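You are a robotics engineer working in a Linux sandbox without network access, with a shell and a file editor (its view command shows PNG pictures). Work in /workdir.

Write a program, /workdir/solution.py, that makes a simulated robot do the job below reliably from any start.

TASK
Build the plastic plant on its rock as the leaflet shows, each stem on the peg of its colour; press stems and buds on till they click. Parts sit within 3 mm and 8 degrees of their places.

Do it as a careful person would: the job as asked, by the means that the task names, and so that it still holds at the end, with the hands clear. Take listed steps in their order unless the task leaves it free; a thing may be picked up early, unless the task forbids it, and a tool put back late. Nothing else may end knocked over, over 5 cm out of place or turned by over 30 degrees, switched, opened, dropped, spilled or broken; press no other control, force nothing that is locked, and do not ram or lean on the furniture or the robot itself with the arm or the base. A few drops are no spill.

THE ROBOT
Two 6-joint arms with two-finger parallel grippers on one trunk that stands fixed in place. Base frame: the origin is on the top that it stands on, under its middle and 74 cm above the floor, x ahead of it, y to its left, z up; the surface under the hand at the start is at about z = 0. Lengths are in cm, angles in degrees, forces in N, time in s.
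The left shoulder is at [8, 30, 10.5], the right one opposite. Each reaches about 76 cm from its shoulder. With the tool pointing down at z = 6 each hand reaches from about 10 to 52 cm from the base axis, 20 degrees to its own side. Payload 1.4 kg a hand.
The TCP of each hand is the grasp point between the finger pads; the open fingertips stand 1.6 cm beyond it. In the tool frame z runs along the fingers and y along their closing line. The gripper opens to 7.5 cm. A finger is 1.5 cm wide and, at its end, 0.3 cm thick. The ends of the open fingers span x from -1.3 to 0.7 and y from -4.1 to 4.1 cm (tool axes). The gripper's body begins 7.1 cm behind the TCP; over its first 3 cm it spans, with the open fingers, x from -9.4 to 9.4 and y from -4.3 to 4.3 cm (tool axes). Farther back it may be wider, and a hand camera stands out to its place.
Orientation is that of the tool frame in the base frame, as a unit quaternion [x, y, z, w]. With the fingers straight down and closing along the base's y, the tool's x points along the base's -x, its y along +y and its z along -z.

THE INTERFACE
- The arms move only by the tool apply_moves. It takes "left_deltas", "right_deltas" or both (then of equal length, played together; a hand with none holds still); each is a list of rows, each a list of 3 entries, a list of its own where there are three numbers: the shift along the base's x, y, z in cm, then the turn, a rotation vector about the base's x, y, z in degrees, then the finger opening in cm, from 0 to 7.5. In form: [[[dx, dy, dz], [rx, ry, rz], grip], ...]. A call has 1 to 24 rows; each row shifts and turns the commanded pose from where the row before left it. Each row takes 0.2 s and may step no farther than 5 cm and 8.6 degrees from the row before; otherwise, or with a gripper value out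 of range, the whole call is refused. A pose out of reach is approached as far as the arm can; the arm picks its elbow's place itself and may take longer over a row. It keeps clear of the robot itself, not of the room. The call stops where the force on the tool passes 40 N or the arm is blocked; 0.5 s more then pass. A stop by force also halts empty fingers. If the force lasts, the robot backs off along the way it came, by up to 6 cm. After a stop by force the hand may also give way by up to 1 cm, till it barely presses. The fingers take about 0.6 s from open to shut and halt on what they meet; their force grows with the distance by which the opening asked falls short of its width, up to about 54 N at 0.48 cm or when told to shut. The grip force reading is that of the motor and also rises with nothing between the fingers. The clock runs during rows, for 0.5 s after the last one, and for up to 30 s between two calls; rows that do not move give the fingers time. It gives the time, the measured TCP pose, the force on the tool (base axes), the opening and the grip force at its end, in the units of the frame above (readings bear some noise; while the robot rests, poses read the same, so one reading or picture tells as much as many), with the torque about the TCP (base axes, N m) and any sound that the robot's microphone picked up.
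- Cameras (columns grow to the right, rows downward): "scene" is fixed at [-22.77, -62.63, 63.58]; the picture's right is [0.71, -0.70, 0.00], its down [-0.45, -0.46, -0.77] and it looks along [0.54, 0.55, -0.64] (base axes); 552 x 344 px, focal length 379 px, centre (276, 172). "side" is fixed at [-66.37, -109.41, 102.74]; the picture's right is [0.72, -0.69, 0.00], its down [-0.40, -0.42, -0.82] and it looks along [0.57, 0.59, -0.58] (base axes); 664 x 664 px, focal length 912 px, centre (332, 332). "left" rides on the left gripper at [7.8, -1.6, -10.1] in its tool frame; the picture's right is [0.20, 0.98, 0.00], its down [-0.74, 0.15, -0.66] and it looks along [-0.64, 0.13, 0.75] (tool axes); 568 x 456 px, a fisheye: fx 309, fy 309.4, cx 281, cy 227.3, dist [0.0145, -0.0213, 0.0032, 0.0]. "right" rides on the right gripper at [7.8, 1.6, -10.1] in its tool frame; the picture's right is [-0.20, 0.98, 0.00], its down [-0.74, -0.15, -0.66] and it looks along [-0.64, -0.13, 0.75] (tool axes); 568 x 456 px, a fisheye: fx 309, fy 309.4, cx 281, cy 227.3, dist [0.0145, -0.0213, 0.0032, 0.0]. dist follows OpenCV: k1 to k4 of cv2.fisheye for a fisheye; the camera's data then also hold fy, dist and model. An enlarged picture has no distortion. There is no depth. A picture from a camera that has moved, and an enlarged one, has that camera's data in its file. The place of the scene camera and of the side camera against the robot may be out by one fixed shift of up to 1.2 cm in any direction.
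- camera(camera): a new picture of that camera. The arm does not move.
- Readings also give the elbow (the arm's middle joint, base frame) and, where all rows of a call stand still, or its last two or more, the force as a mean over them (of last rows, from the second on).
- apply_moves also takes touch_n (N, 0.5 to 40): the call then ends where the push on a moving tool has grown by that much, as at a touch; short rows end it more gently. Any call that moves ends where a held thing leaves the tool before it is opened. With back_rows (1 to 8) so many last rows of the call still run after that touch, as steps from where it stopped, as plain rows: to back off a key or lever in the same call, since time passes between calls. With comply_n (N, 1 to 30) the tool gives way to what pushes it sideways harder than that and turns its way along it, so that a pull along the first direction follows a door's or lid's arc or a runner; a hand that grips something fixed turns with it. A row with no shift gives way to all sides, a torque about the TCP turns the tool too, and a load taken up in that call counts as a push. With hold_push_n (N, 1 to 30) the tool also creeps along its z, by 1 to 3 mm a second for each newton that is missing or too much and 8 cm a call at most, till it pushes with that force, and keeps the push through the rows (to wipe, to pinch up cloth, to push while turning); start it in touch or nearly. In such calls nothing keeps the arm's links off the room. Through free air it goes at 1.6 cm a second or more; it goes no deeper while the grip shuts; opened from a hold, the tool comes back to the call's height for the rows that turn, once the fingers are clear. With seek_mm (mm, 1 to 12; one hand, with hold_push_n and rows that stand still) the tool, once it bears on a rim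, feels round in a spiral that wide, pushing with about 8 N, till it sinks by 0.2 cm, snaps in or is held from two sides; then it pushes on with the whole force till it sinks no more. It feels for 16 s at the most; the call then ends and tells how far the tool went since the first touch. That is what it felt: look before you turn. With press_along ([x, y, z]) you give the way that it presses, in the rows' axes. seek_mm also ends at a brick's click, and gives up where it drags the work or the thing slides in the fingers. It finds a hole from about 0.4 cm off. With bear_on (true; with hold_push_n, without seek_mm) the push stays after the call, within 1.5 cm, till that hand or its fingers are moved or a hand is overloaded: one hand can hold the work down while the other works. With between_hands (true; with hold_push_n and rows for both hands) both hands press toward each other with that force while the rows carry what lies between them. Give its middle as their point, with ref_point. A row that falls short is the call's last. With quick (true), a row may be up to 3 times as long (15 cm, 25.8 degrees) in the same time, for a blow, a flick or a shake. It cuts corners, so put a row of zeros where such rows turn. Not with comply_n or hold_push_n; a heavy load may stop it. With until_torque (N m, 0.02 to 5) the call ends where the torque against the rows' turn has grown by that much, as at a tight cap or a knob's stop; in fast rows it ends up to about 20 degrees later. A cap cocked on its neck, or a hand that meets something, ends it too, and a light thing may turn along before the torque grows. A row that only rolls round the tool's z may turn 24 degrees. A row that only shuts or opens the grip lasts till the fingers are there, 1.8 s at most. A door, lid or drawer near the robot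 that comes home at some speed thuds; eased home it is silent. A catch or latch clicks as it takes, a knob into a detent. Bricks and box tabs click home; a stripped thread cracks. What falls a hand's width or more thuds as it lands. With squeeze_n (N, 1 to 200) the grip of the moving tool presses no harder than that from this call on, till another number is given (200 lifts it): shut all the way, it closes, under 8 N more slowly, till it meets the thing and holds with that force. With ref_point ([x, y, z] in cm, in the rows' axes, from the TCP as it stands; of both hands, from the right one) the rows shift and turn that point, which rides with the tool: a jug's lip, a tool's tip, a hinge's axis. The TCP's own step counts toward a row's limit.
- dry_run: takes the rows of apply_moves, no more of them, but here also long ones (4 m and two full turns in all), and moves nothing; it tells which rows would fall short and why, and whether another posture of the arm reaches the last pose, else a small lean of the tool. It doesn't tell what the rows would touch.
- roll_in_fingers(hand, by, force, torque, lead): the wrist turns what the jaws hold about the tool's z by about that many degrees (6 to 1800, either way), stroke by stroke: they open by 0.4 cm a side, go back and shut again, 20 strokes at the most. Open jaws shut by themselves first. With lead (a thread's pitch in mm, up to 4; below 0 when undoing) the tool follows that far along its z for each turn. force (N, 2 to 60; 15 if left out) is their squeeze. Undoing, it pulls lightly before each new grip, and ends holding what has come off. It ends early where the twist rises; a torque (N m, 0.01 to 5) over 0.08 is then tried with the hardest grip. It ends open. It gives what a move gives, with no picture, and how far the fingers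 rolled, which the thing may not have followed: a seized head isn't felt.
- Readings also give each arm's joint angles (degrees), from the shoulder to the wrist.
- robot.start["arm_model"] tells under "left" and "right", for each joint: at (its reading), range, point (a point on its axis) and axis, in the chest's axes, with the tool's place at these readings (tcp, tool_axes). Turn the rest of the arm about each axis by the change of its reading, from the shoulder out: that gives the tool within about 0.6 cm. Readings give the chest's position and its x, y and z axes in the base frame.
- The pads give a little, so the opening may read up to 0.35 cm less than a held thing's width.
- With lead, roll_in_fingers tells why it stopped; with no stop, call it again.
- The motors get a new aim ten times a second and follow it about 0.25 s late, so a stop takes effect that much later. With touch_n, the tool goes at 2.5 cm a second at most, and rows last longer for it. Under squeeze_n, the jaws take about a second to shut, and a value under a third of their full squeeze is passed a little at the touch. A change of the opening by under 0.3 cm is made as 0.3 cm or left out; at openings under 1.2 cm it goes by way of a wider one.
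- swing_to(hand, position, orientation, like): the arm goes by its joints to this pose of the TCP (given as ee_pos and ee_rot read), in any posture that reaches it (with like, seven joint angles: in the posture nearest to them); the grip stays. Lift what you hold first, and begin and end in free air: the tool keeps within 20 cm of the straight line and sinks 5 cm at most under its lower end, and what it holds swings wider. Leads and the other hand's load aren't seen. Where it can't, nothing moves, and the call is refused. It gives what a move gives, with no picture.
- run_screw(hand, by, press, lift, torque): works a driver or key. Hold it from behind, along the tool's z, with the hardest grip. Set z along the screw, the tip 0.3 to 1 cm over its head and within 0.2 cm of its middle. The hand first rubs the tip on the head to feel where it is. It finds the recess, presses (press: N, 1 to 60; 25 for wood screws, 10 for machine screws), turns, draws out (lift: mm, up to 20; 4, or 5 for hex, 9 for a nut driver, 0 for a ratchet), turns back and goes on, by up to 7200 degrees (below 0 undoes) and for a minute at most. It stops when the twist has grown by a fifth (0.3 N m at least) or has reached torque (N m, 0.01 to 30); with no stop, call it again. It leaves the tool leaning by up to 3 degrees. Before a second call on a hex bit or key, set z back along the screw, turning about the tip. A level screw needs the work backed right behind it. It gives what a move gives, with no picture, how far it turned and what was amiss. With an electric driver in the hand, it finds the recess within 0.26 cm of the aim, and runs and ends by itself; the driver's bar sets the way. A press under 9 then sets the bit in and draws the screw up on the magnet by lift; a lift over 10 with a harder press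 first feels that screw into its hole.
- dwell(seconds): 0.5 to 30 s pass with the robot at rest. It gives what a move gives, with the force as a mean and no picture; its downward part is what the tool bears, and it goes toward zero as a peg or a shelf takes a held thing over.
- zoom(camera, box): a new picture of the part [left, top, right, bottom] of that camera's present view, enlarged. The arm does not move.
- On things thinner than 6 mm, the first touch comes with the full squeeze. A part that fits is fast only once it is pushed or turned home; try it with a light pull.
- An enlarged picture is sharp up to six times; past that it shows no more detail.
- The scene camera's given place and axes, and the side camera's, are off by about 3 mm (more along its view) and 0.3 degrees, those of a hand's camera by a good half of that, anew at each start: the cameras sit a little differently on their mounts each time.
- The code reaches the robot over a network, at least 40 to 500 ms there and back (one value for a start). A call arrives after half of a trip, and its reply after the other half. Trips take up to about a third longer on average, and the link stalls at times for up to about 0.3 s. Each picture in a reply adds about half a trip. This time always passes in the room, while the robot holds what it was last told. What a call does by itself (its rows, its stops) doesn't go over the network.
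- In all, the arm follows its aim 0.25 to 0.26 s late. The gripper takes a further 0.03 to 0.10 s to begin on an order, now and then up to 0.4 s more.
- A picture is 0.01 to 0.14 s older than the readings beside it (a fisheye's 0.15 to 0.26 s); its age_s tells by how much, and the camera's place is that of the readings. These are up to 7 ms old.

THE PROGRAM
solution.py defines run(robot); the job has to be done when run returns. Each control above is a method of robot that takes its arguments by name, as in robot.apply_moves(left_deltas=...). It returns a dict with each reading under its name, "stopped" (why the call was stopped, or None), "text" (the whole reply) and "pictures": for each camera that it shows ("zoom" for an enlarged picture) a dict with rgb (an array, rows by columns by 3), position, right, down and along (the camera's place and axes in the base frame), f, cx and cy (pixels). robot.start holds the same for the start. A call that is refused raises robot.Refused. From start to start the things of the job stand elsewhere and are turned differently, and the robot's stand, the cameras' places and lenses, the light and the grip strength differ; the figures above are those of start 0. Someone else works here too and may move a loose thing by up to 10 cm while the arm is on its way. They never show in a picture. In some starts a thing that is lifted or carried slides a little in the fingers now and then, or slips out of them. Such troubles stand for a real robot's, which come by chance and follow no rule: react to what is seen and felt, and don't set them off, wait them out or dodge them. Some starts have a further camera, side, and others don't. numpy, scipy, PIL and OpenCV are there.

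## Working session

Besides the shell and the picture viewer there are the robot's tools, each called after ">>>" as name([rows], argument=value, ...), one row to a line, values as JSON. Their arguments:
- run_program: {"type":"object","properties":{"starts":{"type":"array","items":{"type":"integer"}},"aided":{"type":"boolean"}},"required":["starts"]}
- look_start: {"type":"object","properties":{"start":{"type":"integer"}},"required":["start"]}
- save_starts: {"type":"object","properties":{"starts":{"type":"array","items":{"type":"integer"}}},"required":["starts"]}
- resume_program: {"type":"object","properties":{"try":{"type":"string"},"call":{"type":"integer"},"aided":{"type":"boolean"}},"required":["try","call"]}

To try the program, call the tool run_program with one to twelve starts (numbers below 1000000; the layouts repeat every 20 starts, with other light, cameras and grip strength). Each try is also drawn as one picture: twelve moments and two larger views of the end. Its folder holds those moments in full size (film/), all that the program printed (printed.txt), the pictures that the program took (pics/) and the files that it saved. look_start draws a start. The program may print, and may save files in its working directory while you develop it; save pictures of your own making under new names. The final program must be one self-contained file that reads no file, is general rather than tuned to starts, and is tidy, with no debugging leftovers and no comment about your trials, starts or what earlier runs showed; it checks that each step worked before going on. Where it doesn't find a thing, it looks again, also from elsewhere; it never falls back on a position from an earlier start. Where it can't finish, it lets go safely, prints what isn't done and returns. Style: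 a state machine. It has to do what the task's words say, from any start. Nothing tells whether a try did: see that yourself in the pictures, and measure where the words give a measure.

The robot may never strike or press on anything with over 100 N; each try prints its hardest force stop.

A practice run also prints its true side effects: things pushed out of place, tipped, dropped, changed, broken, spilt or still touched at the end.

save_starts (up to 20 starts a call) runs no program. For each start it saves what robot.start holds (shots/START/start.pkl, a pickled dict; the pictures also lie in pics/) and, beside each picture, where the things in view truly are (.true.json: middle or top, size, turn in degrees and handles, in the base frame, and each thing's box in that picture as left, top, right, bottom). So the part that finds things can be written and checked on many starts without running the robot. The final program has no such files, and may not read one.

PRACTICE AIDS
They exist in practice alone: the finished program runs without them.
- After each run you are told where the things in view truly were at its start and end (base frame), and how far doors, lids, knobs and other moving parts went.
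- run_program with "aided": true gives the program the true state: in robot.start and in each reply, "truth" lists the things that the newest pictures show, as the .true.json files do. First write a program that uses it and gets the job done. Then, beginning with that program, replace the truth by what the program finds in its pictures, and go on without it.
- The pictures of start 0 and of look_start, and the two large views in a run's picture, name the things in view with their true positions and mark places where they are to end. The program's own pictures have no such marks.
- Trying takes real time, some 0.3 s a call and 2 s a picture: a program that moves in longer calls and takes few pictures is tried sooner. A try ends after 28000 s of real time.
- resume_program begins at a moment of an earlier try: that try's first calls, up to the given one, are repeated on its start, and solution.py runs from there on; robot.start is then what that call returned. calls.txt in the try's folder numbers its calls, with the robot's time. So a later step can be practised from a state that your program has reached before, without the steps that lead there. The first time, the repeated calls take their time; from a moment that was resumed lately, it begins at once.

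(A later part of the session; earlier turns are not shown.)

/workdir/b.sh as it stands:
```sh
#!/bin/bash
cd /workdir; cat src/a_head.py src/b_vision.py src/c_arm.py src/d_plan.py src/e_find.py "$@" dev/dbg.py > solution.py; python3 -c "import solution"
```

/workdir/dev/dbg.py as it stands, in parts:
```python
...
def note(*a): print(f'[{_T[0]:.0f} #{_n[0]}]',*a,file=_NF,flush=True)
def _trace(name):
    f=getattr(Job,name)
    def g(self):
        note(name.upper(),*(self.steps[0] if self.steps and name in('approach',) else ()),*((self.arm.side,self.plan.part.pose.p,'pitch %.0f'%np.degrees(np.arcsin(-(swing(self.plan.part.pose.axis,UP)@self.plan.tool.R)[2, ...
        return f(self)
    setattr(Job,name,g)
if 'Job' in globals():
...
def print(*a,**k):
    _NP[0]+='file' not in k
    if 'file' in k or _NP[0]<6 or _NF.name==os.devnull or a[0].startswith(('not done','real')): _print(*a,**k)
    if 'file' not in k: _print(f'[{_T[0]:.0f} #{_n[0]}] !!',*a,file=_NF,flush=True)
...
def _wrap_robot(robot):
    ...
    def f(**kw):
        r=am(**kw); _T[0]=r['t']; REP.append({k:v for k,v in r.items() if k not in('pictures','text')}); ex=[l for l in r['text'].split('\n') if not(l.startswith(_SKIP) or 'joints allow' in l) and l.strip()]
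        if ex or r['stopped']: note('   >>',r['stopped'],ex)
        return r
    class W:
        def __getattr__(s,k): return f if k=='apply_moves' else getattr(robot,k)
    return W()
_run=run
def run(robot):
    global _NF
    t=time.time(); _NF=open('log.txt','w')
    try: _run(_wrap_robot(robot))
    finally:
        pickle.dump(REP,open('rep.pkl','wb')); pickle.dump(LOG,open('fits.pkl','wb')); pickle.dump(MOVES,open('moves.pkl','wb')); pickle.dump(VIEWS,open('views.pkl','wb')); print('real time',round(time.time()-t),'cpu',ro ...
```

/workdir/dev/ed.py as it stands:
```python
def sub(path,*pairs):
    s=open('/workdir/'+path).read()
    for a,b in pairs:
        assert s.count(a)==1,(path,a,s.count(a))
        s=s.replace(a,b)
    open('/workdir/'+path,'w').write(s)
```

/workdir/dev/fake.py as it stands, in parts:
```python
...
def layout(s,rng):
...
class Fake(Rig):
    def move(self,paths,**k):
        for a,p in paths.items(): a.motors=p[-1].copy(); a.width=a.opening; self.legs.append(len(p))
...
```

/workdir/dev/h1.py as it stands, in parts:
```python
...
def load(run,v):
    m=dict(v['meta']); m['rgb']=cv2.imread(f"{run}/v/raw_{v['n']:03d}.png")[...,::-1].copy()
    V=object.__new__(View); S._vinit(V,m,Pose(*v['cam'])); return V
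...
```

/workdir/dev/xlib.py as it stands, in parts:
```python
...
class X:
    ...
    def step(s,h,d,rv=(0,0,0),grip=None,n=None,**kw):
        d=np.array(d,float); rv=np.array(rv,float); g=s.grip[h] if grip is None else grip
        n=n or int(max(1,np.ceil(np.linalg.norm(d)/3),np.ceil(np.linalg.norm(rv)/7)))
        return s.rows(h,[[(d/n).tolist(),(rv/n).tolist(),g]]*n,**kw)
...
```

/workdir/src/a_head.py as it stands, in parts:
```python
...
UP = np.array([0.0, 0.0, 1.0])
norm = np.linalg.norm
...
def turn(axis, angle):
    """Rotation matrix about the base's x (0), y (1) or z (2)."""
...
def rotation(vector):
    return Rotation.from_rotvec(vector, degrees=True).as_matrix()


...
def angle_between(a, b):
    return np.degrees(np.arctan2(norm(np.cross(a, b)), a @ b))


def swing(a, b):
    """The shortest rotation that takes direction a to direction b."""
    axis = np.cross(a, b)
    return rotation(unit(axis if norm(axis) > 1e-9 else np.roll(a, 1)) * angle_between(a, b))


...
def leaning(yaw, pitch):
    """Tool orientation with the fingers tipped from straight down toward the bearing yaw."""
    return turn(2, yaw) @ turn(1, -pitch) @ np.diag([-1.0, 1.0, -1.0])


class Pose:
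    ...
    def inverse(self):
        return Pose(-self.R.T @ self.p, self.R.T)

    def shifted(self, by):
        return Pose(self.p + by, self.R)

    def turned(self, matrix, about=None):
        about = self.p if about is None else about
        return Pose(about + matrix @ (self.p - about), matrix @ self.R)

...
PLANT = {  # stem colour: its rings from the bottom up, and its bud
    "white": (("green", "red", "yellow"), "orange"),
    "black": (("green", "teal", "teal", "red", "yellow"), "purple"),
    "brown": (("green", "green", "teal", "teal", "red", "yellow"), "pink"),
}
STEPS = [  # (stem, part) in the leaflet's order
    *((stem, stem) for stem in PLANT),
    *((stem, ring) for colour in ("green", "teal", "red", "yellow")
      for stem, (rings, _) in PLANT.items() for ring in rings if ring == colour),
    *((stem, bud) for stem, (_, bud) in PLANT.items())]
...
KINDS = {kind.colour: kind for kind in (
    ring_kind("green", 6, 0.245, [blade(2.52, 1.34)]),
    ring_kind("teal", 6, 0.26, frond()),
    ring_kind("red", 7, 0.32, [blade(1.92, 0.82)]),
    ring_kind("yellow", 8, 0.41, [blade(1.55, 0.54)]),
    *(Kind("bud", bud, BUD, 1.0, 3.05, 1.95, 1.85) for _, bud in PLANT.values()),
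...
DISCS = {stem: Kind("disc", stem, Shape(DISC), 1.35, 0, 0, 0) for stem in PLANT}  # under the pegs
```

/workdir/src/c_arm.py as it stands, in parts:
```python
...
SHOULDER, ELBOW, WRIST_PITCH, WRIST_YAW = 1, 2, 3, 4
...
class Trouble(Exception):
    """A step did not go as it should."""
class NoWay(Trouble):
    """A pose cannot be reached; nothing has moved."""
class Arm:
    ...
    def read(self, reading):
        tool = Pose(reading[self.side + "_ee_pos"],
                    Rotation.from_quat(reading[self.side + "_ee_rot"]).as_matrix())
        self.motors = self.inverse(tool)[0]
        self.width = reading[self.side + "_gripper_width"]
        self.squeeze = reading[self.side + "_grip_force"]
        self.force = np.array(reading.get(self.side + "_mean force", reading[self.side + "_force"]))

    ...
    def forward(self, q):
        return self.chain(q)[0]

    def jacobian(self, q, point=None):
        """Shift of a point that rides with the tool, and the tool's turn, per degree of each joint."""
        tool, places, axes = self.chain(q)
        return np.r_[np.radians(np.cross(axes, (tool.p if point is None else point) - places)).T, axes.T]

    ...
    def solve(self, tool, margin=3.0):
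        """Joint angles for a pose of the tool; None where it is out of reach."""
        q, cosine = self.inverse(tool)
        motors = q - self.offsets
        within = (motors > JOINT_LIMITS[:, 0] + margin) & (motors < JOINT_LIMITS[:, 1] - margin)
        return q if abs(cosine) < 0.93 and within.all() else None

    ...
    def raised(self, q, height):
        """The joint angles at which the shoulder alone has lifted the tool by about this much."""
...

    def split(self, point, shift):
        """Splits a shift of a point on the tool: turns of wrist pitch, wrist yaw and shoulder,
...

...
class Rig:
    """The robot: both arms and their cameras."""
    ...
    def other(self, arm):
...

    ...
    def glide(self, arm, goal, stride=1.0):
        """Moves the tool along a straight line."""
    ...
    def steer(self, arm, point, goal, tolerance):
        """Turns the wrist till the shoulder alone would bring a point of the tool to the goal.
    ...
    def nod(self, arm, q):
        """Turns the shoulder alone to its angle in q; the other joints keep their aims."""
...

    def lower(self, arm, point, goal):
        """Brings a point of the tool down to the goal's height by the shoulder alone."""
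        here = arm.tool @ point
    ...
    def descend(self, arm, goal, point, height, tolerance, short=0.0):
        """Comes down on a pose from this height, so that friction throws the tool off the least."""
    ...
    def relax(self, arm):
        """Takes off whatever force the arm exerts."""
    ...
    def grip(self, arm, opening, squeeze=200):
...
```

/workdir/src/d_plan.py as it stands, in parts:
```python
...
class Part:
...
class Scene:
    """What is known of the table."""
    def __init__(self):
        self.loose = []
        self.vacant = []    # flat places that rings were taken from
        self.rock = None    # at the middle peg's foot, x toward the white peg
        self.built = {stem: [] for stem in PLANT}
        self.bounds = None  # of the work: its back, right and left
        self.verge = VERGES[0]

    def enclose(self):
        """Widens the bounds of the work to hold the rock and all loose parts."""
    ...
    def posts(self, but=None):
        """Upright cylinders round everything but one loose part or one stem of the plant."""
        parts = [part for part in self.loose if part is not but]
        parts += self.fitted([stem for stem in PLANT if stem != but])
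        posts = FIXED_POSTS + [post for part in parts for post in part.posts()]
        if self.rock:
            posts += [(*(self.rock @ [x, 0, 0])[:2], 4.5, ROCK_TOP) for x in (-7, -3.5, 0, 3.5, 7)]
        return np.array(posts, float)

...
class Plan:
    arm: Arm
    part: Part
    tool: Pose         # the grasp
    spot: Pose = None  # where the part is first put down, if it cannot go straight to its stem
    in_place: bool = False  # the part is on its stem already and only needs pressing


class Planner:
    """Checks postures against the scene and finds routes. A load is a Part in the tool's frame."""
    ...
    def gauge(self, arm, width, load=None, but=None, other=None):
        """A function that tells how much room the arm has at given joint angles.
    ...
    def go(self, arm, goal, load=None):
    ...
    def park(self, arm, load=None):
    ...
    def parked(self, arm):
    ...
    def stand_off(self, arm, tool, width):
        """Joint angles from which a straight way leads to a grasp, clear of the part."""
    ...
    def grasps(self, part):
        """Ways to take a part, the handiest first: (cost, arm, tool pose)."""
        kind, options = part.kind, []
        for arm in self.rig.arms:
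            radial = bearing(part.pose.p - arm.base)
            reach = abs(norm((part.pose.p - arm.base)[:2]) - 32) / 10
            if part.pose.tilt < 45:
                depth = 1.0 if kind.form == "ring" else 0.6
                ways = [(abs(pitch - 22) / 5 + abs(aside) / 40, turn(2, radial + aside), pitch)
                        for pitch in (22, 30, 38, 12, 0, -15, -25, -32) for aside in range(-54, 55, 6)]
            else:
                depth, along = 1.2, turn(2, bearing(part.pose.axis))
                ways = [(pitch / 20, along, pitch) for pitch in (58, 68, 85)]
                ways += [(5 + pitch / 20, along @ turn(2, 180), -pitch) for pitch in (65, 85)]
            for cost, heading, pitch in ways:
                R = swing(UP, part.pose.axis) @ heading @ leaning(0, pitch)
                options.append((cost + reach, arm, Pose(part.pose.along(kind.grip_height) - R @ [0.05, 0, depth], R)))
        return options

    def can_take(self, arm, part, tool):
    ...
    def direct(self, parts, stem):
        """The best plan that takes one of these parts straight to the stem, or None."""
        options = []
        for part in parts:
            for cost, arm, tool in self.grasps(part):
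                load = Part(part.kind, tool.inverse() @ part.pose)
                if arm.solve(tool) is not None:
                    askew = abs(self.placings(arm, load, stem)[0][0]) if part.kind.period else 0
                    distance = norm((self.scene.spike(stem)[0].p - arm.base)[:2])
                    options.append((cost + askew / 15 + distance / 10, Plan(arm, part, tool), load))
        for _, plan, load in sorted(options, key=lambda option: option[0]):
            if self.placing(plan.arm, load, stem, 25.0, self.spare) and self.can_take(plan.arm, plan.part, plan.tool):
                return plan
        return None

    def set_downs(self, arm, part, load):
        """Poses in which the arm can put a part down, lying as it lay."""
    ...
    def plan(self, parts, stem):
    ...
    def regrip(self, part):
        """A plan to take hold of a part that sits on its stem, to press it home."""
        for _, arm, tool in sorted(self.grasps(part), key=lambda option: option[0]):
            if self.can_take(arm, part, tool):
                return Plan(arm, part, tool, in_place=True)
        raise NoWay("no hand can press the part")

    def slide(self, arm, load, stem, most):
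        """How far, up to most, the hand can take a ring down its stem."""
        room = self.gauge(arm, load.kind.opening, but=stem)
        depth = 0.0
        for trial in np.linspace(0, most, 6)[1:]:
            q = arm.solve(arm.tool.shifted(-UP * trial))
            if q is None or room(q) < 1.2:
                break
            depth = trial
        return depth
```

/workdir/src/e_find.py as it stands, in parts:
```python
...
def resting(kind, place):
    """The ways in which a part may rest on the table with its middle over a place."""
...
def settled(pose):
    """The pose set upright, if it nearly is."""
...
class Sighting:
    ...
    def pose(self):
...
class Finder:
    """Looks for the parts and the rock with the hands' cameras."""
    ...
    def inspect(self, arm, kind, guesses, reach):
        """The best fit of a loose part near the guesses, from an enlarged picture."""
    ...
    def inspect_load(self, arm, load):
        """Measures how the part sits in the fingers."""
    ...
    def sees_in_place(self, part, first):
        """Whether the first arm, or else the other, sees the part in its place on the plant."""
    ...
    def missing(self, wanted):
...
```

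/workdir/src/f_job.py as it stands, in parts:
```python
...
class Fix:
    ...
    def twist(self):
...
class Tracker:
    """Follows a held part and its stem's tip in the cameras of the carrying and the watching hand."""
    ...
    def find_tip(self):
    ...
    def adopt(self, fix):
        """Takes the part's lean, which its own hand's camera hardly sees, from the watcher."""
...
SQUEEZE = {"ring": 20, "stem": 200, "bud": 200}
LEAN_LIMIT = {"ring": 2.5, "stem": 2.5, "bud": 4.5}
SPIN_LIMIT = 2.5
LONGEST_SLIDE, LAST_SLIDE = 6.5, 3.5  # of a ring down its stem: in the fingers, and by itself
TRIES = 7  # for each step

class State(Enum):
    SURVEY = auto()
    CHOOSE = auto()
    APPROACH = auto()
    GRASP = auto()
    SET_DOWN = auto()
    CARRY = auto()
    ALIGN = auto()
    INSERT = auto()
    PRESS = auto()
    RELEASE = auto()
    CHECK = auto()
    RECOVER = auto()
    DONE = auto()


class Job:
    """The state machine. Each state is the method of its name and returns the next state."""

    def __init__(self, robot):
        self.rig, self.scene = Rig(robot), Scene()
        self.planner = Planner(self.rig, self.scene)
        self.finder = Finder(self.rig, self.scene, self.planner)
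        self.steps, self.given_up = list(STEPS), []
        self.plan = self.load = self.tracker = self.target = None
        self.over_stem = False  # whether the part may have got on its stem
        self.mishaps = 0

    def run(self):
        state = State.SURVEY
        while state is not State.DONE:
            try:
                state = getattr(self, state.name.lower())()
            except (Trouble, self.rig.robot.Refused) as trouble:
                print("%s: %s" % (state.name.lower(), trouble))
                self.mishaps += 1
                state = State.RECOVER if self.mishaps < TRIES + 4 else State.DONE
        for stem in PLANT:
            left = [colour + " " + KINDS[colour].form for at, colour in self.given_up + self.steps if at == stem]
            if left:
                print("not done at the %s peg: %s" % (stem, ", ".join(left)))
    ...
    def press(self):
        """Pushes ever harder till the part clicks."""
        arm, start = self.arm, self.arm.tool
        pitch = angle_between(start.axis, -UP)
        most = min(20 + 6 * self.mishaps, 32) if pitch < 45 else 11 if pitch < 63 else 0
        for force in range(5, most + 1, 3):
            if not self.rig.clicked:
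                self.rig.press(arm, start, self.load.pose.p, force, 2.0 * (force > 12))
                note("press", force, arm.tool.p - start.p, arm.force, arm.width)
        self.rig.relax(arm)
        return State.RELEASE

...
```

```bash
cd /workdir/dev; python3 - <<'E'
from ed import sub
sub('src/d_plan.py',
('''        self.built = {stem: [] for stem in PLANT}
''','''        self.built = {stem: [] for stem in PLANT}
        self.threaded = None  # a part that is on its stem or peg, but not yet known to be home
'''),
('''parts = [part for part in self.loose if part is not but]''','''parts = [part for part in self.loose + [self.threaded] if part and part is not but]'''),
('''    in_place: bool = False  # the part is on its stem already and only needs pressing
''',''),
('''Plan(arm, part, tool, in_place=True)''','''Plan(arm, part, tool)'''),
)
p='/workdir/src/f_job.py'
s=open(p).read()
a=s.index('class State(Enum):')
s=s[:a]+'''class State(Enum):
    SURVEY = auto()
    CHOOSE = auto()
    APPROACH = auto()
    GRASP = auto()
    SET_DOWN = auto()
    CARRY = auto()
    ALIGN = auto()
    INSERT = auto()
    SLIDE = auto()
    PRESS = auto()
    RELEASE = auto()
    CONFIRM = auto()
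    RECOVER = auto()
    DONE = auto()


class Job:
    """The state machine. Each state is the method of its name and returns the next state."""

    def __init__(self, robot):
        self.rig, self.scene = Rig(robot), Scene()
        self.planner = Planner(self.rig, self.scene)
        self.finder = Finder(self.rig, self.scene, self.planner)
        self.steps, self.given_up = list(STEPS), []
        self.plan = self.load = self.tracker = self.target = None
        self.mishaps = 0

    def run(self, state=State.SURVEY):
        while state is not State.DONE:
            try:
                state = getattr(self, state.name.lower())()
            except (Trouble, self.rig.robot.Refused) as trouble:
                print("%s: %s" % (state.name.lower(), trouble))
                self.mishaps += 1
                state = State.RECOVER if self.mishaps < TRIES + 4 else State.DONE
        for stem in PLANT:
            left = [colour + " " + KINDS[colour].form for at, colour in self.given_up + self.steps if at == stem]
            if left:
                print("not done at the %s peg: %s" % (stem, ", ".join(left)))

    @property
    def stem(self):
        return self.steps[0][0]

    @property
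    def kind(self):
        return KINDS[self.steps[0][1]]

    @property
    def arm(self):
        return self.plan.arm

    @property
    def mouth(self):
        return self.arm.tool @ self.load.pose.p

    def holding(self):
        return self.load is not None and abs(self.arm.width - self.kind.grip_width) < 0.4

    def let_go(self):
        """Opens the fingers and draws them off the part."""
        arm, opening = self.arm, self.kind.opening
        self.rig.grip(arm, opening)
        self.load = None
        clear = self.planner.stand_off(arm, arm.tool, opening)
        self.rig.glide(arm, arm.tool.shifted(UP * 4) if clear is None else arm.forward(clear))

    def go_on(self, steps):
        self.steps, self.mishaps = steps, 0
        self.scene.threaded, self.rig.clicked = None, False
        return State.CHOOSE

    def survey(self):
        """Finds the rock and the parts. A part that is not on the table may be on its stem."""
        wanted = [KINDS[colour] for _, colour in self.steps]
        self.finder.survey(wanted)
        if self.scene.rock is None:
            raise Trouble("the rock is not in sight")
        self.scene.enclose()
        if self.plan and self.kind in self.finder.missing(wanted):
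            due = self.scene.due(self.stem, self.kind)
            if self.scene.threaded or self.finder.sees_in_place(due, self.arm):
                self.scene.threaded = due
                return State.CONFIRM
        self.scene.threaded = None
        return State.CHOOSE

    def choose(self):
        if not self.steps:
            for arm in sorted(self.rig.arms, key=lambda arm: self.plan is not None and arm is not self.arm):
                self.planner.park(arm)
            return State.DONE
        parts = [part for part in self.scene.loose if part.kind is self.kind]
        if not parts:
            raise Trouble("no %s %s is in sight" % (self.kind.colour, self.kind.form))
        self.plan = self.planner.plan(parts, self.stem)
        return State.APPROACH

    def approach(self):
        """Goes near the part and looks at it afresh."""
        arm, part, kind = self.arm, self.plan.part, self.kind
        self.planner.park(self.rig.other(arm))
        arm.opening = kind.opening
        self.planner.go(arm, self.planner.stand_off(arm, self.plan.tool, kind.opening))
        others = [] if self.scene.threaded else resting(kind, part.middle * [1, 1, 0])
        found = self.finder.inspect(arm, kind, [part.pose] + others, 2.5)
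        if found.quality < 0.62:
            raise Trouble("the part is not where it was")
        before, part.pose = part.pose, settled(found.pose)
        tool = self.plan.tool.turned(swing(before.axis, part.pose.axis), before.p)
        self.plan.tool = tool.shifted(part.pose.p - before.p)
        moved = norm(part.pose.p - before.p) > 2.5 or angle_between(before.axis, part.pose.axis) > 12
        if moved and not self.scene.threaded:
            self.mishaps += 1
            return State.CHOOSE
        return State.GRASP

    def grasp(self):
        arm, part, kind = self.arm, self.plan.part, self.kind
        to_floor = 0.7 * (part.pose.tilt > 45)
        self.rig.descend(arm, self.plan.tool, np.zeros(3), 2.2, 0.15, -to_floor)
        self.rig.grip(arm, 0, SQUEEZE[kind.form])
        self.load = Part(kind, arm.tool.inverse() @ part.pose)
        if not self.holding():
            raise Trouble("the fingers did not close on the part")
        if self.scene.threaded:
            return State.PRESS
        self.scene.loose.remove(part)
        if kind.period and part.pose.tilt < 1:
            self.scene.vacant.append(part.pose.p)
        self.rig.glide(arm, arm.tool.shifted(UP * 3))
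        self.finder.inspect_load(arm, self.load)
        return State.SET_DOWN if self.plan.spot else State.CARRY

    def set_down(self):
        """Puts the part on the table: at the planned spot, or else wherever it can go."""
        arm, part = self.arm, self.plan.part
        self.planner.park(self.rig.other(arm))
        for spot in filter(None, [self.plan.spot, *self.planner.set_downs(arm, part, self.load), part.pose]):
            tool = self.plan.tool if spot is part.pose else spot @ self.load.pose.inverse()
            try:
                self.planner.go(arm, arm.solve(tool.shifted(UP * 3), 0.0), self.load)
                self.rig.descend(arm, tool, self.load.pose.p, 1.5, 0.3, -0.4)
            except NoWay:
                continue
            self.scene.loose.append(Part(self.kind, spot))
            self.let_go()
            return State.CHOOSE if self.mishaps < TRIES else State.RECOVER
        raise NoWay("the part cannot be put down")

    def carry(self):
        """Brings the watching hand to its post and the part over its stem."""
        arm, eye = self.arm, self.rig.other(self.arm)
        self.planner.park(arm, self.load)
        self.finder.inspect_load(arm, self.load)
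        placing = self.planner.placing(arm, self.load, self.stem, variant=self.mishaps)
        if placing is None:
            self.mishaps += 1
            note("!! cannot go on as held")
            return State.SET_DOWN
        hover, watch = placing
        eye.opening = 7.5
        self.planner.go(eye, watch)
        self.tracker = Tracker(self.rig, self.scene, arm, self.load, self.stem)
        self.tracker.find_tip()
        self.planner.go(arm, arm.raised(hover, 1.5), self.load)
        self.rig.move({arm: [arm.raised(hover, 0.7 * (self.kind.form == "bud"))]})
        return State.ALIGN

    def align(self):
        """Steers the part till lowering it by the shoulder brings its mouth on the tip."""
        arm = self.arm
        for attempt in range(12):
            fix = self.tracker.fix()
            point, tip = self.load.pose.p, self.mouth + fix.shift
            shifts = arm.split(self.mouth, fix.shift)[1]
            miss, gap = norm(shifts[0] + shifts[1]), min(-fix.shift[2], -shifts[2, 2])
            room = 0.35 + 2.5 * abs(arm.jacobian(arm.joints, tip)[2, WRIST_PITCH])
            note("align", attempt, fix.shift, fix.twist.round(1), "miss %.2f gap %.2f" % (miss, gap))
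            if norm(fix.twist) > 10:
                self.tracker.adopt(fix)
                raise Trouble("the part sits askew in the fingers")
            straight = max(norm(fix.lean) - LEAN_LIMIT[self.kind.form], abs(fix.spin) - SPIN_LIMIT) < 0.15 * attempt
            if straight and miss < 0.06 + 0.005 * attempt and 0 < gap < room + 0.9:
                self.target = tip
                return State.INSERT
            if straight and miss < 0.6 and room - 0.3 < gap < room + 0.9:
                self.rig.steer(arm, point, tip, 0.04)
            else:
                goal = arm.tool.turned(rotation(fix.twist * (not straight)), self.mouth).shifted(fix.shift)
                if gap < 0.3:
                    self.rig.nod(arm, arm.raised(arm.joints, 1.0 - gap))
                self.rig.descend(arm, goal, point, room + 1.2, 0.1, room + 0.2)
        raise Trouble("the part does not come to rest over the tip")

    def insert(self):
        """Lowers the part onto the tip and sees that it has gone over it."""
        arm = self.arm
        for depth in (0.6, 1.1):
            self.rig.lower(arm, self.load.pose.p, self.target - UP * depth)
            seen = self.tracker.depth()
            note("insert", depth, "%.2f" % seen, arm.force)
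            if seen > 0.22:
                self.target = self.mouth + UP * seen
                self.scene.threaded = self.scene.due(self.stem, self.kind)
                return State.SLIDE if self.kind.form == "ring" else State.PRESS
        self.rig.nod(arm, arm.raised(arm.joints, 1.0))
        self.mishaps += 1
        note("!! rests on the tip")
        return State.ALIGN if self.mishaps < TRIES else State.RECOVER

    def slide(self):
        """Takes a ring down its stem till it has only a short way left."""
        arm, way = self.arm, norm(self.tracker.goal.p - self.scene.threaded.pose.p)
        depth = self.planner.slide(arm, self.load, self.stem, min(way - LAST_SLIDE, LONGEST_SLIDE))
        if depth > 1.5:
            self.rig.glide(arm, arm.tool.shifted(-UP * depth))
            note("slid %.1f" % depth, arm.force)
            self.rig.relax(arm)
        else:
            self.rig.lower(arm, self.load.pose.p, self.target - UP)
        return State.RELEASE

    def press(self):
        """Pushes ever harder till the part clicks; less hard with fingers that lie flat."""
        arm, start = self.arm, self.arm.tool
        pitch = angle_between(start.axis, -UP)
        most = min(20 + 6 * self.mishaps, 32) if pitch < 45 else 11 if pitch < 63 else 0
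        for force in range(5, most + 1, 3):
            if not self.rig.clicked:
                self.rig.press(arm, start, self.load.pose.p, force, 2.0 * (force > 12))
                note("press", force, arm.tool.p - start.p, arm.force, arm.width)
        self.rig.relax(arm)
        return State.RELEASE

    def release(self):
        self.let_go()
        there = self.finder.sees_in_place(self.scene.threaded, self.arm)
        return State.CONFIRM if there or self.rig.clicked else State.SURVEY

    def confirm(self):
        """Counts the part as fitted; a stem or bud that has not clicked is taken again and pressed."""
        if self.kind.form == "ring" or self.rig.clicked:
            self.scene.built[self.stem].append(self.kind)
            return self.go_on(self.steps[1:])
        self.mishaps += 1
        note("!! no click")
        self.plan = self.planner.regrip(self.scene.threaded)
        return State.APPROACH if self.mishaps < TRIES else State.RECOVER

    def recover(self):
        """Gets clear and tries again; after too many tries it leaves that stem as it is."""
        if self.load and self.scene.threaded:
            return State.RELEASE
        if self.holding():
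            self.rig.glide(self.arm, self.arm.tool.shifted(UP * 3))
            self.planner.park(self.rig.other(self.arm))
            return State.SET_DOWN if self.plan.spot or self.mishaps >= TRIES else State.CARRY
        if self.load:
            self.let_go()
        if self.rig.clicked and self.scene.threaded:
            return State.CONFIRM
        if self.mishaps < TRIES:
            return State.SURVEY
        self.given_up += [step for step in self.steps if step[0] == self.stem]
        return self.go_on([step for step in self.steps if step not in self.given_up])


def run(robot):
    Job(robot).run()
'''
s=s.replace('LONGEST_SLIDE, LAST_SLIDE = 6.5, 3.5','LONGEST_SLIDE, LAST_SLIDE = 6.5, 4.0')
open(p,'w').write(s)
sub('src/d_plan.py',
('''        room = self.gauge(arm, load.kind.opening, but=stem)
        depth = 0.0
        for trial in np.linspace(0, most, 6)[1:]:''','''        room = self.gauge(arm, load.kind.opening, but=stem)
        depth = 0.0
        for trial in np.linspace(0, max(0, most), 6)[1:]:'''),
('''        parts = [part for part in self.loose + [self.threaded] if part and part is not but]
''','''        parts = self.loose + [self.threaded] * (self.threaded is not None and but not in PLANT)
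        parts = [part for part in parts if part is not but]
'''))
sub('dev/dbg.py',
('''        return f(self)
    setattr''','''        if name in('choose','carry','survey','release','recover','press','grasp'):
            b=io.BytesIO(); _P(b).dump(self); STATES.append((_CALLS[0],name,_n[0],b.getvalue())); note('call',_CALLS[0]) if name=='choose' else 0
        return f(self)
    setattr'''),
('''def _trace(name):''','''import io
STATES=[]; _CALLS=[0]
_SHARED={**{'K'+k:v for k,v in KINDS.items()},**{'D'+k:v for k,v in DISCS.items()}}; _IDS={id(v):k for k,v in _SHARED.items()}
class _P(pickle.Pickler):
    def persistent_id(s,o):
        if id(o) in _IDS: return _IDS[id(o)]
        if type(o).__name__=='W': return 'robot'
        if isinstance(o,np.ndarray) and o.dtype==np.uint8 and o.ndim==3: return 'img%d,%d'%o.shape[:2]
    def reducer_override(s,o):
        if isinstance(o,type) and globals().get(o.__name__) is o and o.__module__==__name__: return eval,('__import__("builtins")._CLS["%s"]'%o.__name__,)
        return NotImplemented
def load_state(blob,robot=None):
    import builtins; builtins._CLS=globals()
    class U(pickle.Unpickler):
        def persistent_load(s,k): return robot if k=='robot' else np.zeros((*eval(k[3:]),3),np.uint8) if k[:3]=='img' else _SHARED[k]
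    return U(io.BytesIO(blob)).load()
def _trace(name):'''),
('''        def __getattr__(s,k): return f if k=='apply_moves' else getattr(robot,k)
''','''        def __getattr__(s,k):
            _CALLS[0]+=k in('apply_moves','camera','zoom')
            return f if k=='apply_moves' else getattr(robot,k)
'''),
('''    try: _run(_wrap_robot(robot))
    finally:
''','''    try:
        if robot.start.get('t',0)>1 or 'right_ee_pos' not in robot.start:
            d,call=open('/workdir/dev/resume.txt').read().split(); _CALLS[0]=int(call)
            c,name,_n[0],blob=[s for s in pickle.load(open(f'/workdir/runs/{d}/states.pkl','rb')) if s[0]==int(call)][-1]
            load_state(blob,_wrap_robot(robot)).run(State[name.upper()])
        else: _run(_wrap_robot(robot))
    finally:
        pickle.dump(STATES,open('states.pkl','wb'))
'''))
E
cd /workdir; ./b.sh src/f_job.py; cat dev/fake.py
```

```text
# offline planner check on the true layouts
import sys,pickle,json,glob,time,numpy as np
sys.path.insert(0,'/workdir')
import solution as S
from solution import *
np.set_printoptions(precision=1,suppress=True,linewidth=200)
def truth(s):
    T={}
    for f in glob.glob(f'/workdir/shots/{s%20}/**/*.true.json',recursive=True):
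        for t in json.load(open(f))['things']: T[(t['name'],round(t['centre'][0]),round(t['centre'][1]))]=t
    return list(T.values())
def colour(t): return next((c for c in KINDS if c in t['name']),'rock')
def layout(s,rng):
    sc=Scene(); T=truth(s); ry=[t for t in T if colour(t)=='rock'][0]['centre'][1]
    sc.rock=Pose([33,ry,ROCK_TOP],turn(2,-90))
    for t in T:
        c=colour(t)
        if c in('green','teal','red','yellow'): sc.loose.append(Part(KINDS[c],Pose([*t['centre'][:2],max(0,t['foot_top_z'][0])],turn(2,t['yaw']))))
    for c,y in(('brown',-16.7),('white',-24.7),('black',-32.7)): sc.loose.append(Part(KINDS[c],Pose([46,ry+y,.4])))
    for c,y in(('purple',-21.5),('pink',-28.5),('orange',-34.3)):
        g=resting(KINDS[c],np.array([40,ry+y,0.])); sc.loose.append(Part(KINDS[c],g[0] if rng.random()<.3 else g[rng.integers(1,25)]))
    P=np.array([p.middle for p in sc.loose]); sc.bounds=(P[:,0].max()+3.5,P[:,1].min(),P[:,1].max())
    return sc
class Fake(Rig):
    def move(self,paths,**k):
        for a,p in paths.items(): a.motors=p[-1].copy(); a.width=a.opening; self.legs.append(len(p))
if __name__=='__main__':
  for s in map(int,sys.argv[1:]):
    class R: start=pickle.load(open(f'/workdir/shots/{s%20}/start.pkl','rb'))
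    rig=Fake(R); rig.legs=[]; sc=layout(s,np.random.default_rng(s)); P=Planner(rig,sc); t0=time.time(); out=[]
    for a in rig.arms: P.park(a)
    for a in rig.arms:
        for lo in LOOKOUTS:
            q=a.posture(*lo)
            if a.solve(a.forward(q),1.0) is None or P.route(a,q) is None: out.append(f'!lookout {a.side[0]}{lo}')
    for stem,c in STEPS:
      for rep in range(2):
        parts=[p for p in sc.loose if p.kind.colour==c]
        if not parts: out.append('NOPART '+c); sc.built[stem].append(KINDS[c]); break
        try: pl=P.plan(parts,stem)
        except Trouble: pl=None
        if not pl: out.append(f'NOPLAN {c}{[p.pose.p for p in parts]}'); sc.built[stem].append(KINDS[c]); break
        a=pl.arm; eye=rig.other(a); k=pl.part.kind; load=Part(k,pl.tool.inverse()@pl.part.pose)
        try:
            a.opening=k.opening; P.go(a,P.stand_off(a,pl.tool,k.opening)); sc.loose.remove(pl.part); a.opening=a.width=k.grip_width
            a.motors=a.solve(pl.tool.shifted(UP*3))
            if k.period and pl.part.pose.p[2]>.2: sc.vacant.append(pl.part.pose.p)
            if pl.spot:
                P.go(a,a.solve((pl.spot@load.pose.inverse()).shifted(UP*3)),load); sc.loose.append(Part(k,pl.spot)); out.append(f'shift[{c} {a.side[0]} {pl.part.pose.p[:2]}->{pl.spot.p[:2]}]'); P.park(a); continue
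            P.park(a,load); q,w=P.placing(a,load,stem); eye.opening=7.5; P.go(eye,w); P.go(a,a.raised(q,1.5),load)
            th=np.degrees(np.arcsin(-a.forward(q).R[2,0])); ask=wrap(bearing(a.forward(q).R[:,1])-90-bearing(a.forward(q).p-a.base))
            out.append(f'{c[:2]}{a.side[0].upper()}{th:.0f}/{ask:.0f}d{norm(eye.lens().pose.p-sc.spike(stem)[0].p):.0f}s{90-angle_between(eye.lens().pose.p-sc.spike(stem)[0].p,UP):.0f}')
            a.motors=a.solve(a.forward(q).shifted(-UP*2.5)); sc.built[stem].append(k); a.opening=a.width=k.opening
            so=P.stand_off(a,a.tool,k.opening); a.motors=so; P.park(a); P.park(eye)
        except Trouble as e: pickle.dump((rig,sc,P,a,load,pl,stem),open('/workdir/tmp/fail.pkl','wb')) if 0 else print('FAIL',a.side,a.tool.p,pl.part.pose.p,pl.tool.p,pl.tool.R[:,2],eye.tool.p,e); out.append(f"TROUBLE {c} line {e.__traceback__.tb_lineno} {e.__traceback__.tb_next.tb_frame.f_code.co_name}"); [setattr(x,'motors',x.posture(*PARKED)) for x in rig.arms]
        break
    print(s,round(time.time()-t0),'s legs',np.bincount(rig.legs),*out)
```

```bash
cd /workdir/dev; python3 - <<'E'
from ed import sub
sub('src/f_job.py',('''        if self.load and self.scene.threaded:
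''','''        if not self.steps:
            return State.DONE
        if self.load and self.scene.threaded:
'''))
sub('dev/fake.py',("out.append(f'{c[:2]}{a.side[0].upper()}{th:.0f}/","out.append(f'{\"\" if P.spare else \"!\"}{c[:2]}{a.side[0].upper()}{th:.0f}/"),
("g[rng.integers(1,25)]","g[rng.integers(1,49)]"))
E
cd ..; ./b.sh src/f_job.py; (timeout 500 python3 dev/fake.py 0 2 7 > tmp/f1.txt 2>&1 &  timeout 500 python3 dev/fake.py 6 15 > tmp/f2.txt 2>&1; wait); cat tmp/f1.txt tmp/f2.txt
```

```text
0 9 s legs [  0 105  11] whR22/-4d27s15 blR22/3d27s15 brR22/-3d27s15 grR22/-1d27s26 grL22/-2d27s26 grR22/3d27s26 grL30/-3d27s26 teL22/4d27s26 teL22/-1d27s26 teL30/3d27s26 teL30/10d27s26 reR22/-1d27s26 reR22/-1d27s26 reR22/-16d27s26 yeR22/-2d27s26 yeR22/1d27s26 yeR22/-2d27s26 orR22/-4d27s15 NOPLAN purple[array([ 38.4, -29.5,   1.8])] piR22/-2d24s15
2 13 s legs [  0 115  10] whR22/-3d27s15 blR22/-3d27s15 brR22/0d27s15 grL22/-4d30s30 grL22/1d27s26 grL22/-4d30s30 grL22/1d27s26 teL22/-1d27s26 teL22/0d27s26 teL22/-3d27s26 teL22/-4d30s30 reR22/-1d27s26 reL22/1d27s26 shift[red r [ 15.5 -33.1]->[ 33.7 -22.7]] reR22/-1d27s26 yeR22/0d27s26 yeR30/-4d27s26 yeR22/-0d27s26 orR85/2d24s15 puR30/-3d24s15 piR22/4d24s15
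7 8 s legs [  0 109   7] whR22/-4d27s15 blR22/5d27s15 brR22/-2d27s15 grR22/-0d27s26 grL22/-0d27s26 grL22/-3d27s26 grL22/-1d27s26 teL22/1d27s26 teL22/-1d27s26 teL22/-1d27s26 teL22/2d27s26 reR22/1d27s26 reR22/1d27s26 reR22/-1d27s26 yeR22/-0d27s26 yeR22/-0d27s26 yeR22/0d27s26 orR22/-4d24s15 NOPLAN purple[array([ 40.8, -25.9,   1.8])] piR85/3d24s15
6 11 s legs [ 0 83 39] whL22/-5d27s15 blL38/-2d27s15 brL22/2d27s15 grL22/5d27s26 grL22/3d30s26 grL22/-3d30s30 grL22/-6d30s30 teL22/2d30s26 teL22/-1d30s26 teL22/1d30s30 teL22/2d30s30 reL22/6d27s26 reL22/-4d30s26 reL30/-6d27s26 yeL22/10d27s26 yeL22/-3d30s26 yeL22/-0d30s30 shift[orange r [ 38.9 -11.2]->[25.5  6.5]] orL68/15d24s15 NOPLAN purple[array([38.4,  0.5,  1.8])] shift[pink r [40.8 -5.1]->[25.8  6.7]] piL68/5d24s15
15 9 s legs [  0 102  17] whR22/-2d27s15 blR30/1d27s15 brR22/2d27s15 grL22/-11d30s30 grL22/-3d27s26 grL22/2d27s26 grL22/-4d27s26 teL22/1d27s26 teL22/0d27s26 teL22/-2d27s26 teL22/-2d27s26 reR22/2d27s26 reL30/3d27s26 reR30/2d27s26 yeR22/2d27s26 yeL22/-4d27s26 yeR30/-0d27s26 orR22/2d24s15 NOPLAN purple[array([ 41.1, -15.6,   1.8])] shift[pink r [ 41.1 -20.4]->[28.  -9.2]] piL85/5d24s15
```

```bash
cd /workdir; cat > dev/np1.py <<'E'
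from fake import *
s=int(sys.argv[1])
class R: start=pickle.load(open(f'/workdir/shots/{s%20}/start.pkl','rb'))
rig=Fake(R); rig.legs=[]; sc=layout(s,np.random.default_rng(s)); P=Planner(rig,sc)
for a in rig.arms: P.park(a)
for stem,c in STEPS[:-3]:
    p=[p for p in sc.loose if p.kind.colour==c]
    if p:
        sc.loose.remove(p[0])
        if p[0].kind.period and p[0].pose.p[2]>.2: sc.vacant.append(p[0].pose.p)
    sc.built[stem].append(KINDS[c])
sc.loose=[p for p in sc.loose if p.kind.form=='bud']
for stem,c in STEPS[-3:]:
  print(stem)
  for arm in rig.arms:
    o=[]
    for th in (22,40,50,58,68,78,85,95,-65,-85):
        R=leaning(0,th); tool=Pose([0,0,1.95]-R@[.05,0,1.2],R); load=Part(KINDS[c],tool.inverse())
        o.append(f"{th}:{''.join('Y' if P.placing(arm,load,stem,25.,sp) else '-' for sp in (.5,0))}")
    print('  ',arm.side,*o)
  sc.built[stem].append(KINDS[c])
part=[p for p in sc.loose if p.kind.colour=='purple'][0]
print(part.pose.p,part.pose.axis)
for cost,arm,tool in P.grasps(part):
    q=arm.solve(tool); print(arm.side,cost,tool.axis,q is not None and P.gauge(arm,3.15,None,part,P.parked(rig.other(arm)))(q),P.can_take(arm,part,tool))
E
cd dev; timeout 500 python3 np1.py 0; timeout 300 python3 np1.py 6
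```

```text
white
   left 22:-- 40:-- 50:-- 58:-- 68:-- 78:-- 85:-- 95:-- -65:-- -85:--
   right 22:YY 40:YY 50:YY 58:YY 68:YY 78:YY 85:-- 95:-- -65:-- -85:--
black
   left 22:YY 40:YY 50:YY 58:YY 68:YY 78:YY 85:YY 95:YY -65:-- -85:--
   right 22:YY 40:YY 50:YY 58:YY 68:YY 78:YY 85:YY 95:YY -65:-- -85:--
brown
   left 22:-- 40:YY 50:YY 58:YY 68:YY 78:YY 85:YY 95:YY -65:-- -85:--
   right 22:YY 40:YY 50:YY 58:YY 68:YY 78:YY 85:YY 95:YY -65:-- -85:--
[ 38.4 -29.5   1.8] [ 1.   0.  -0.2]
left 6.475439542937417 [-0.7  0.  -0.7] False False
left 6.975439542937417 [-0.6  0.  -0.8] False False
left 7.825439542937417 [-0.3  0.  -0.9] False False
left 11.825439542937417 [-0.6 -0.  -0.8] False False
left 12.825439542937417 [-0.3 -0.  -0.9] False False
right 2.941385660485342 [-0.7  0.  -0.7] False False
right 3.441385660485342 [-0.6  0.  -0.8] False False
right 4.291385660485342 [-0.3  0.  -0.9] False False
right 8.291385660485343 [-0.6 -0.  -0.8] False False
right 9.291385660485343 [-0.3 -0.  -0.9] False False
white
   left 22:YY 40:YY 50:YY 58:YY 68:YY 78:YY 85:-- 95:-- -65:-- -85:--
   right 22:-- 40:YY 50:YY 58:YY 68:YY 78:YY 85:YY 95:-- -65:-- -85:--
black
   left 22:YY 40:YY 50:YY 58:YY 68:YY 78:YY 85:YY 95:-- -65:-- -85:--
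   right 22:-- 40:-- 50:-- 58:-- 68:-- 78:-- 85:-- 95:-- -65:-- -85:--
brown
   left 22:YY 40:YY 50:YY 58:YY 68:YY 78:YY 85:YY 95:-- -65:-- -85:--
   right 22:-- 40:-- 50:-- 58:-- 68:-Y 78:YY 85:YY 95:YY -65:-- -85:--
[38.4  0.5  1.8] [ 1.   0.  -0.2]
left 4.080379207328972 [-0.7  0.  -0.7] False False
left 4.580379207328972 [-0.6  0.  -0.8] False False
left 5.430379207328973 [-0.3  0.  -0.9] False False
left 9.430379207328972 [-0.6 -0.  -0.8] False False
left 10.430379207328972 [-0.3 -0.  -0.9] False False
right 4.1496878542207885 [-0.7  0.  -0.7] False False
right 4.6496878542207885 [-0.6  0.  -0.8] False False
right 5.499687854220788 [-0.3  0.  -0.9] False False
right 9.499687854220788 [-0.6 -0.  -0.8] False False
right 10.499687854220788 [-0.3 -0.  -0.9] False False
```

```bash
cd /workdir/dev; python3 - <<'E'
from ed import sub
sub('src/d_plan.py',('''for pitch in (58, 68, 85)]
                ways += [(5 + pitch / 20, along @ turn(2, 180), -pitch) for pitch in (65, 85)]''','''for pitch in (58, 68, 78, 88, 100, 115, 130)]
                ways += [(5 + pitch / 20, along @ turn(2, 180), -pitch) for pitch in (65, 85, 100, 115)]'''))
E
cat > np2.py <<'E'
# every lying yaw of every bud
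from fake import *
for s in map(int,sys.argv[1:]):
  class R: start=pickle.load(open(f'/workdir/shots/{s%20}/start.pkl','rb'))
  rig=Fake(R); rig.legs=[]; sc=layout(s,np.random.default_rng(s)); P=Planner(rig,sc)
  for a in rig.arms: P.park(a)
  for stem,c in STEPS[:-3]:
    p=[p for p in sc.loose if p.kind.colour==c]
    if p:
        sc.loose.remove(p[0])
        if p[0].kind.period and p[0].pose.p[2]>.2: sc.vacant.append(p[0].pose.p)
    sc.built[stem].append(KINDS[c])
  sc.loose=[p for p in sc.loose if p.kind.form=='bud']
  for stem,c in STEPS[-3:]:
    part=[p for p in sc.loose if p.kind.colour==c][0]; o=[]; t=time.time()
    for g in resting(part.kind,part.middle*[1,1,0])[1::3]:
        part.pose=g
        try: pl=P.plan([part],stem); o.append(f"{'' if P.spare else '!'}{'' if sc.verge<10 else 'V'}{pl.arm.side[0]}{angle_between(pl.tool.axis,-g.axis):.0f}{'*' if pl.spot else ''}")
        except NoWay: o.append('NO')
    print(s,c,round(time.time()-t),*o,flush=True); sc.loose.remove(part); sc.built[stem].append(KINDS[c])
E
cd ..; ./b.sh src/f_job.py; cd dev; (timeout 560 python3 np2.py 0 2 > ../tmp/f1.txt 2>&1 &  timeout 560 python3 np2.py 6 15 > ../tmp/f2.txt 2>&1; wait); cat ../tmp/f1.txt ../tmp/f2.txt
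```

```text
0 orange 4 r78 r78 r78 r65* r65* r85* r100* r100* r100* r100* r100* r85* r65* r100* r130* r130*
0 purple 1 r78 r78 r78 r85* r65* r65* r68 r78 r100* r100* r100* r100* r65* r65* r88 r100*
0 pink 1 r78 r78 r58 r65* r65* r65* r78 r78 r100* r100* r68 r65* r65* r85* r100* r100*
2 orange 2 r78 r78 r78 r65* r65* r85* r100* r100* r100* r100* r100* r85* r65* r100* r115* r130*
2 purple 2 r78 r78 r78 r78 r65* r65* r78 r78 r100* r100* r100* r100* r65* r65* r88* r100*
2 pink 1 r78 r78 r58 r58 r65* r65* r78 r78 r100 r100 r68 r68 r65* r85* r100 r100
6 orange 2 r78 Vr100* r78 r65* r65* Vr65* l115* r100* r100* Vr130* r100* r85* r65* r100* l130* r130*
6 purple 8 l88* l78 r88* r78* l65* l58 l88* r78* l115* l100* r115* !r100* l65* l68 l115* l115*
6 pink 1 r78 r88 r78 r78 r65* r65* l100* r78 r100 r115* r100 r78 r65* r85* l130* r100
15 orange 2 r78 r78 r68 r65* r65* r85* r100* r100* r100* r100* r100* r65* r65* r100* r130* r130*
15 purple 4 r78 r78 r78 r78 r65* r65* r78 r88* r100* r100* r100* r100* r65* r65* r100* r115*
15 pink 1 r78 r78 r58 r58 r65* r65* r78 r78 r100 r100 r68 r68 r65* r85* r100 r100
```

```bash
cd /workdir/dev; python3 - <<'E'
from ed import sub
sub('src/f_job.py',
('''                return State.SLIDE if self.kind.form == "ring" else State.PRESS
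''','''                can_press = self.kind.form != "ring" and angle_between(arm.tool.axis, -UP) < 45
                return State.PRESS if can_press else State.SLIDE
'''),
('''"""Takes a ring down its stem till it has only a short way left."""''','''"""Takes the part down its stem till it has only a short way left to slide by itself."""'''),
('''        """Pushes ever harder till the part clicks; less hard with fingers that lie flat."""
        arm, start = self.arm, self.arm.tool
        pitch = angle_between(start.axis, -UP)
        most = min(20 + 6 * self.mishaps, 32) if pitch < 45 else 11 if pitch < 63 else 0
        for force in range(5, most + 1, 3):
''','''        """Pushes ever harder till the part clicks."""
        arm, start = self.arm, self.arm.tool
        for force in range(5, min(21 + 3 * self.mishaps, 33), 3):
'''))
E
cd ..; ./b.sh src/f_job.py; df -h /workdir | tail -1; du -sh runs runs/024_start15
```

```text
/dev/vda        252G  4.2G   77G   6% /
2.7G	runs
```

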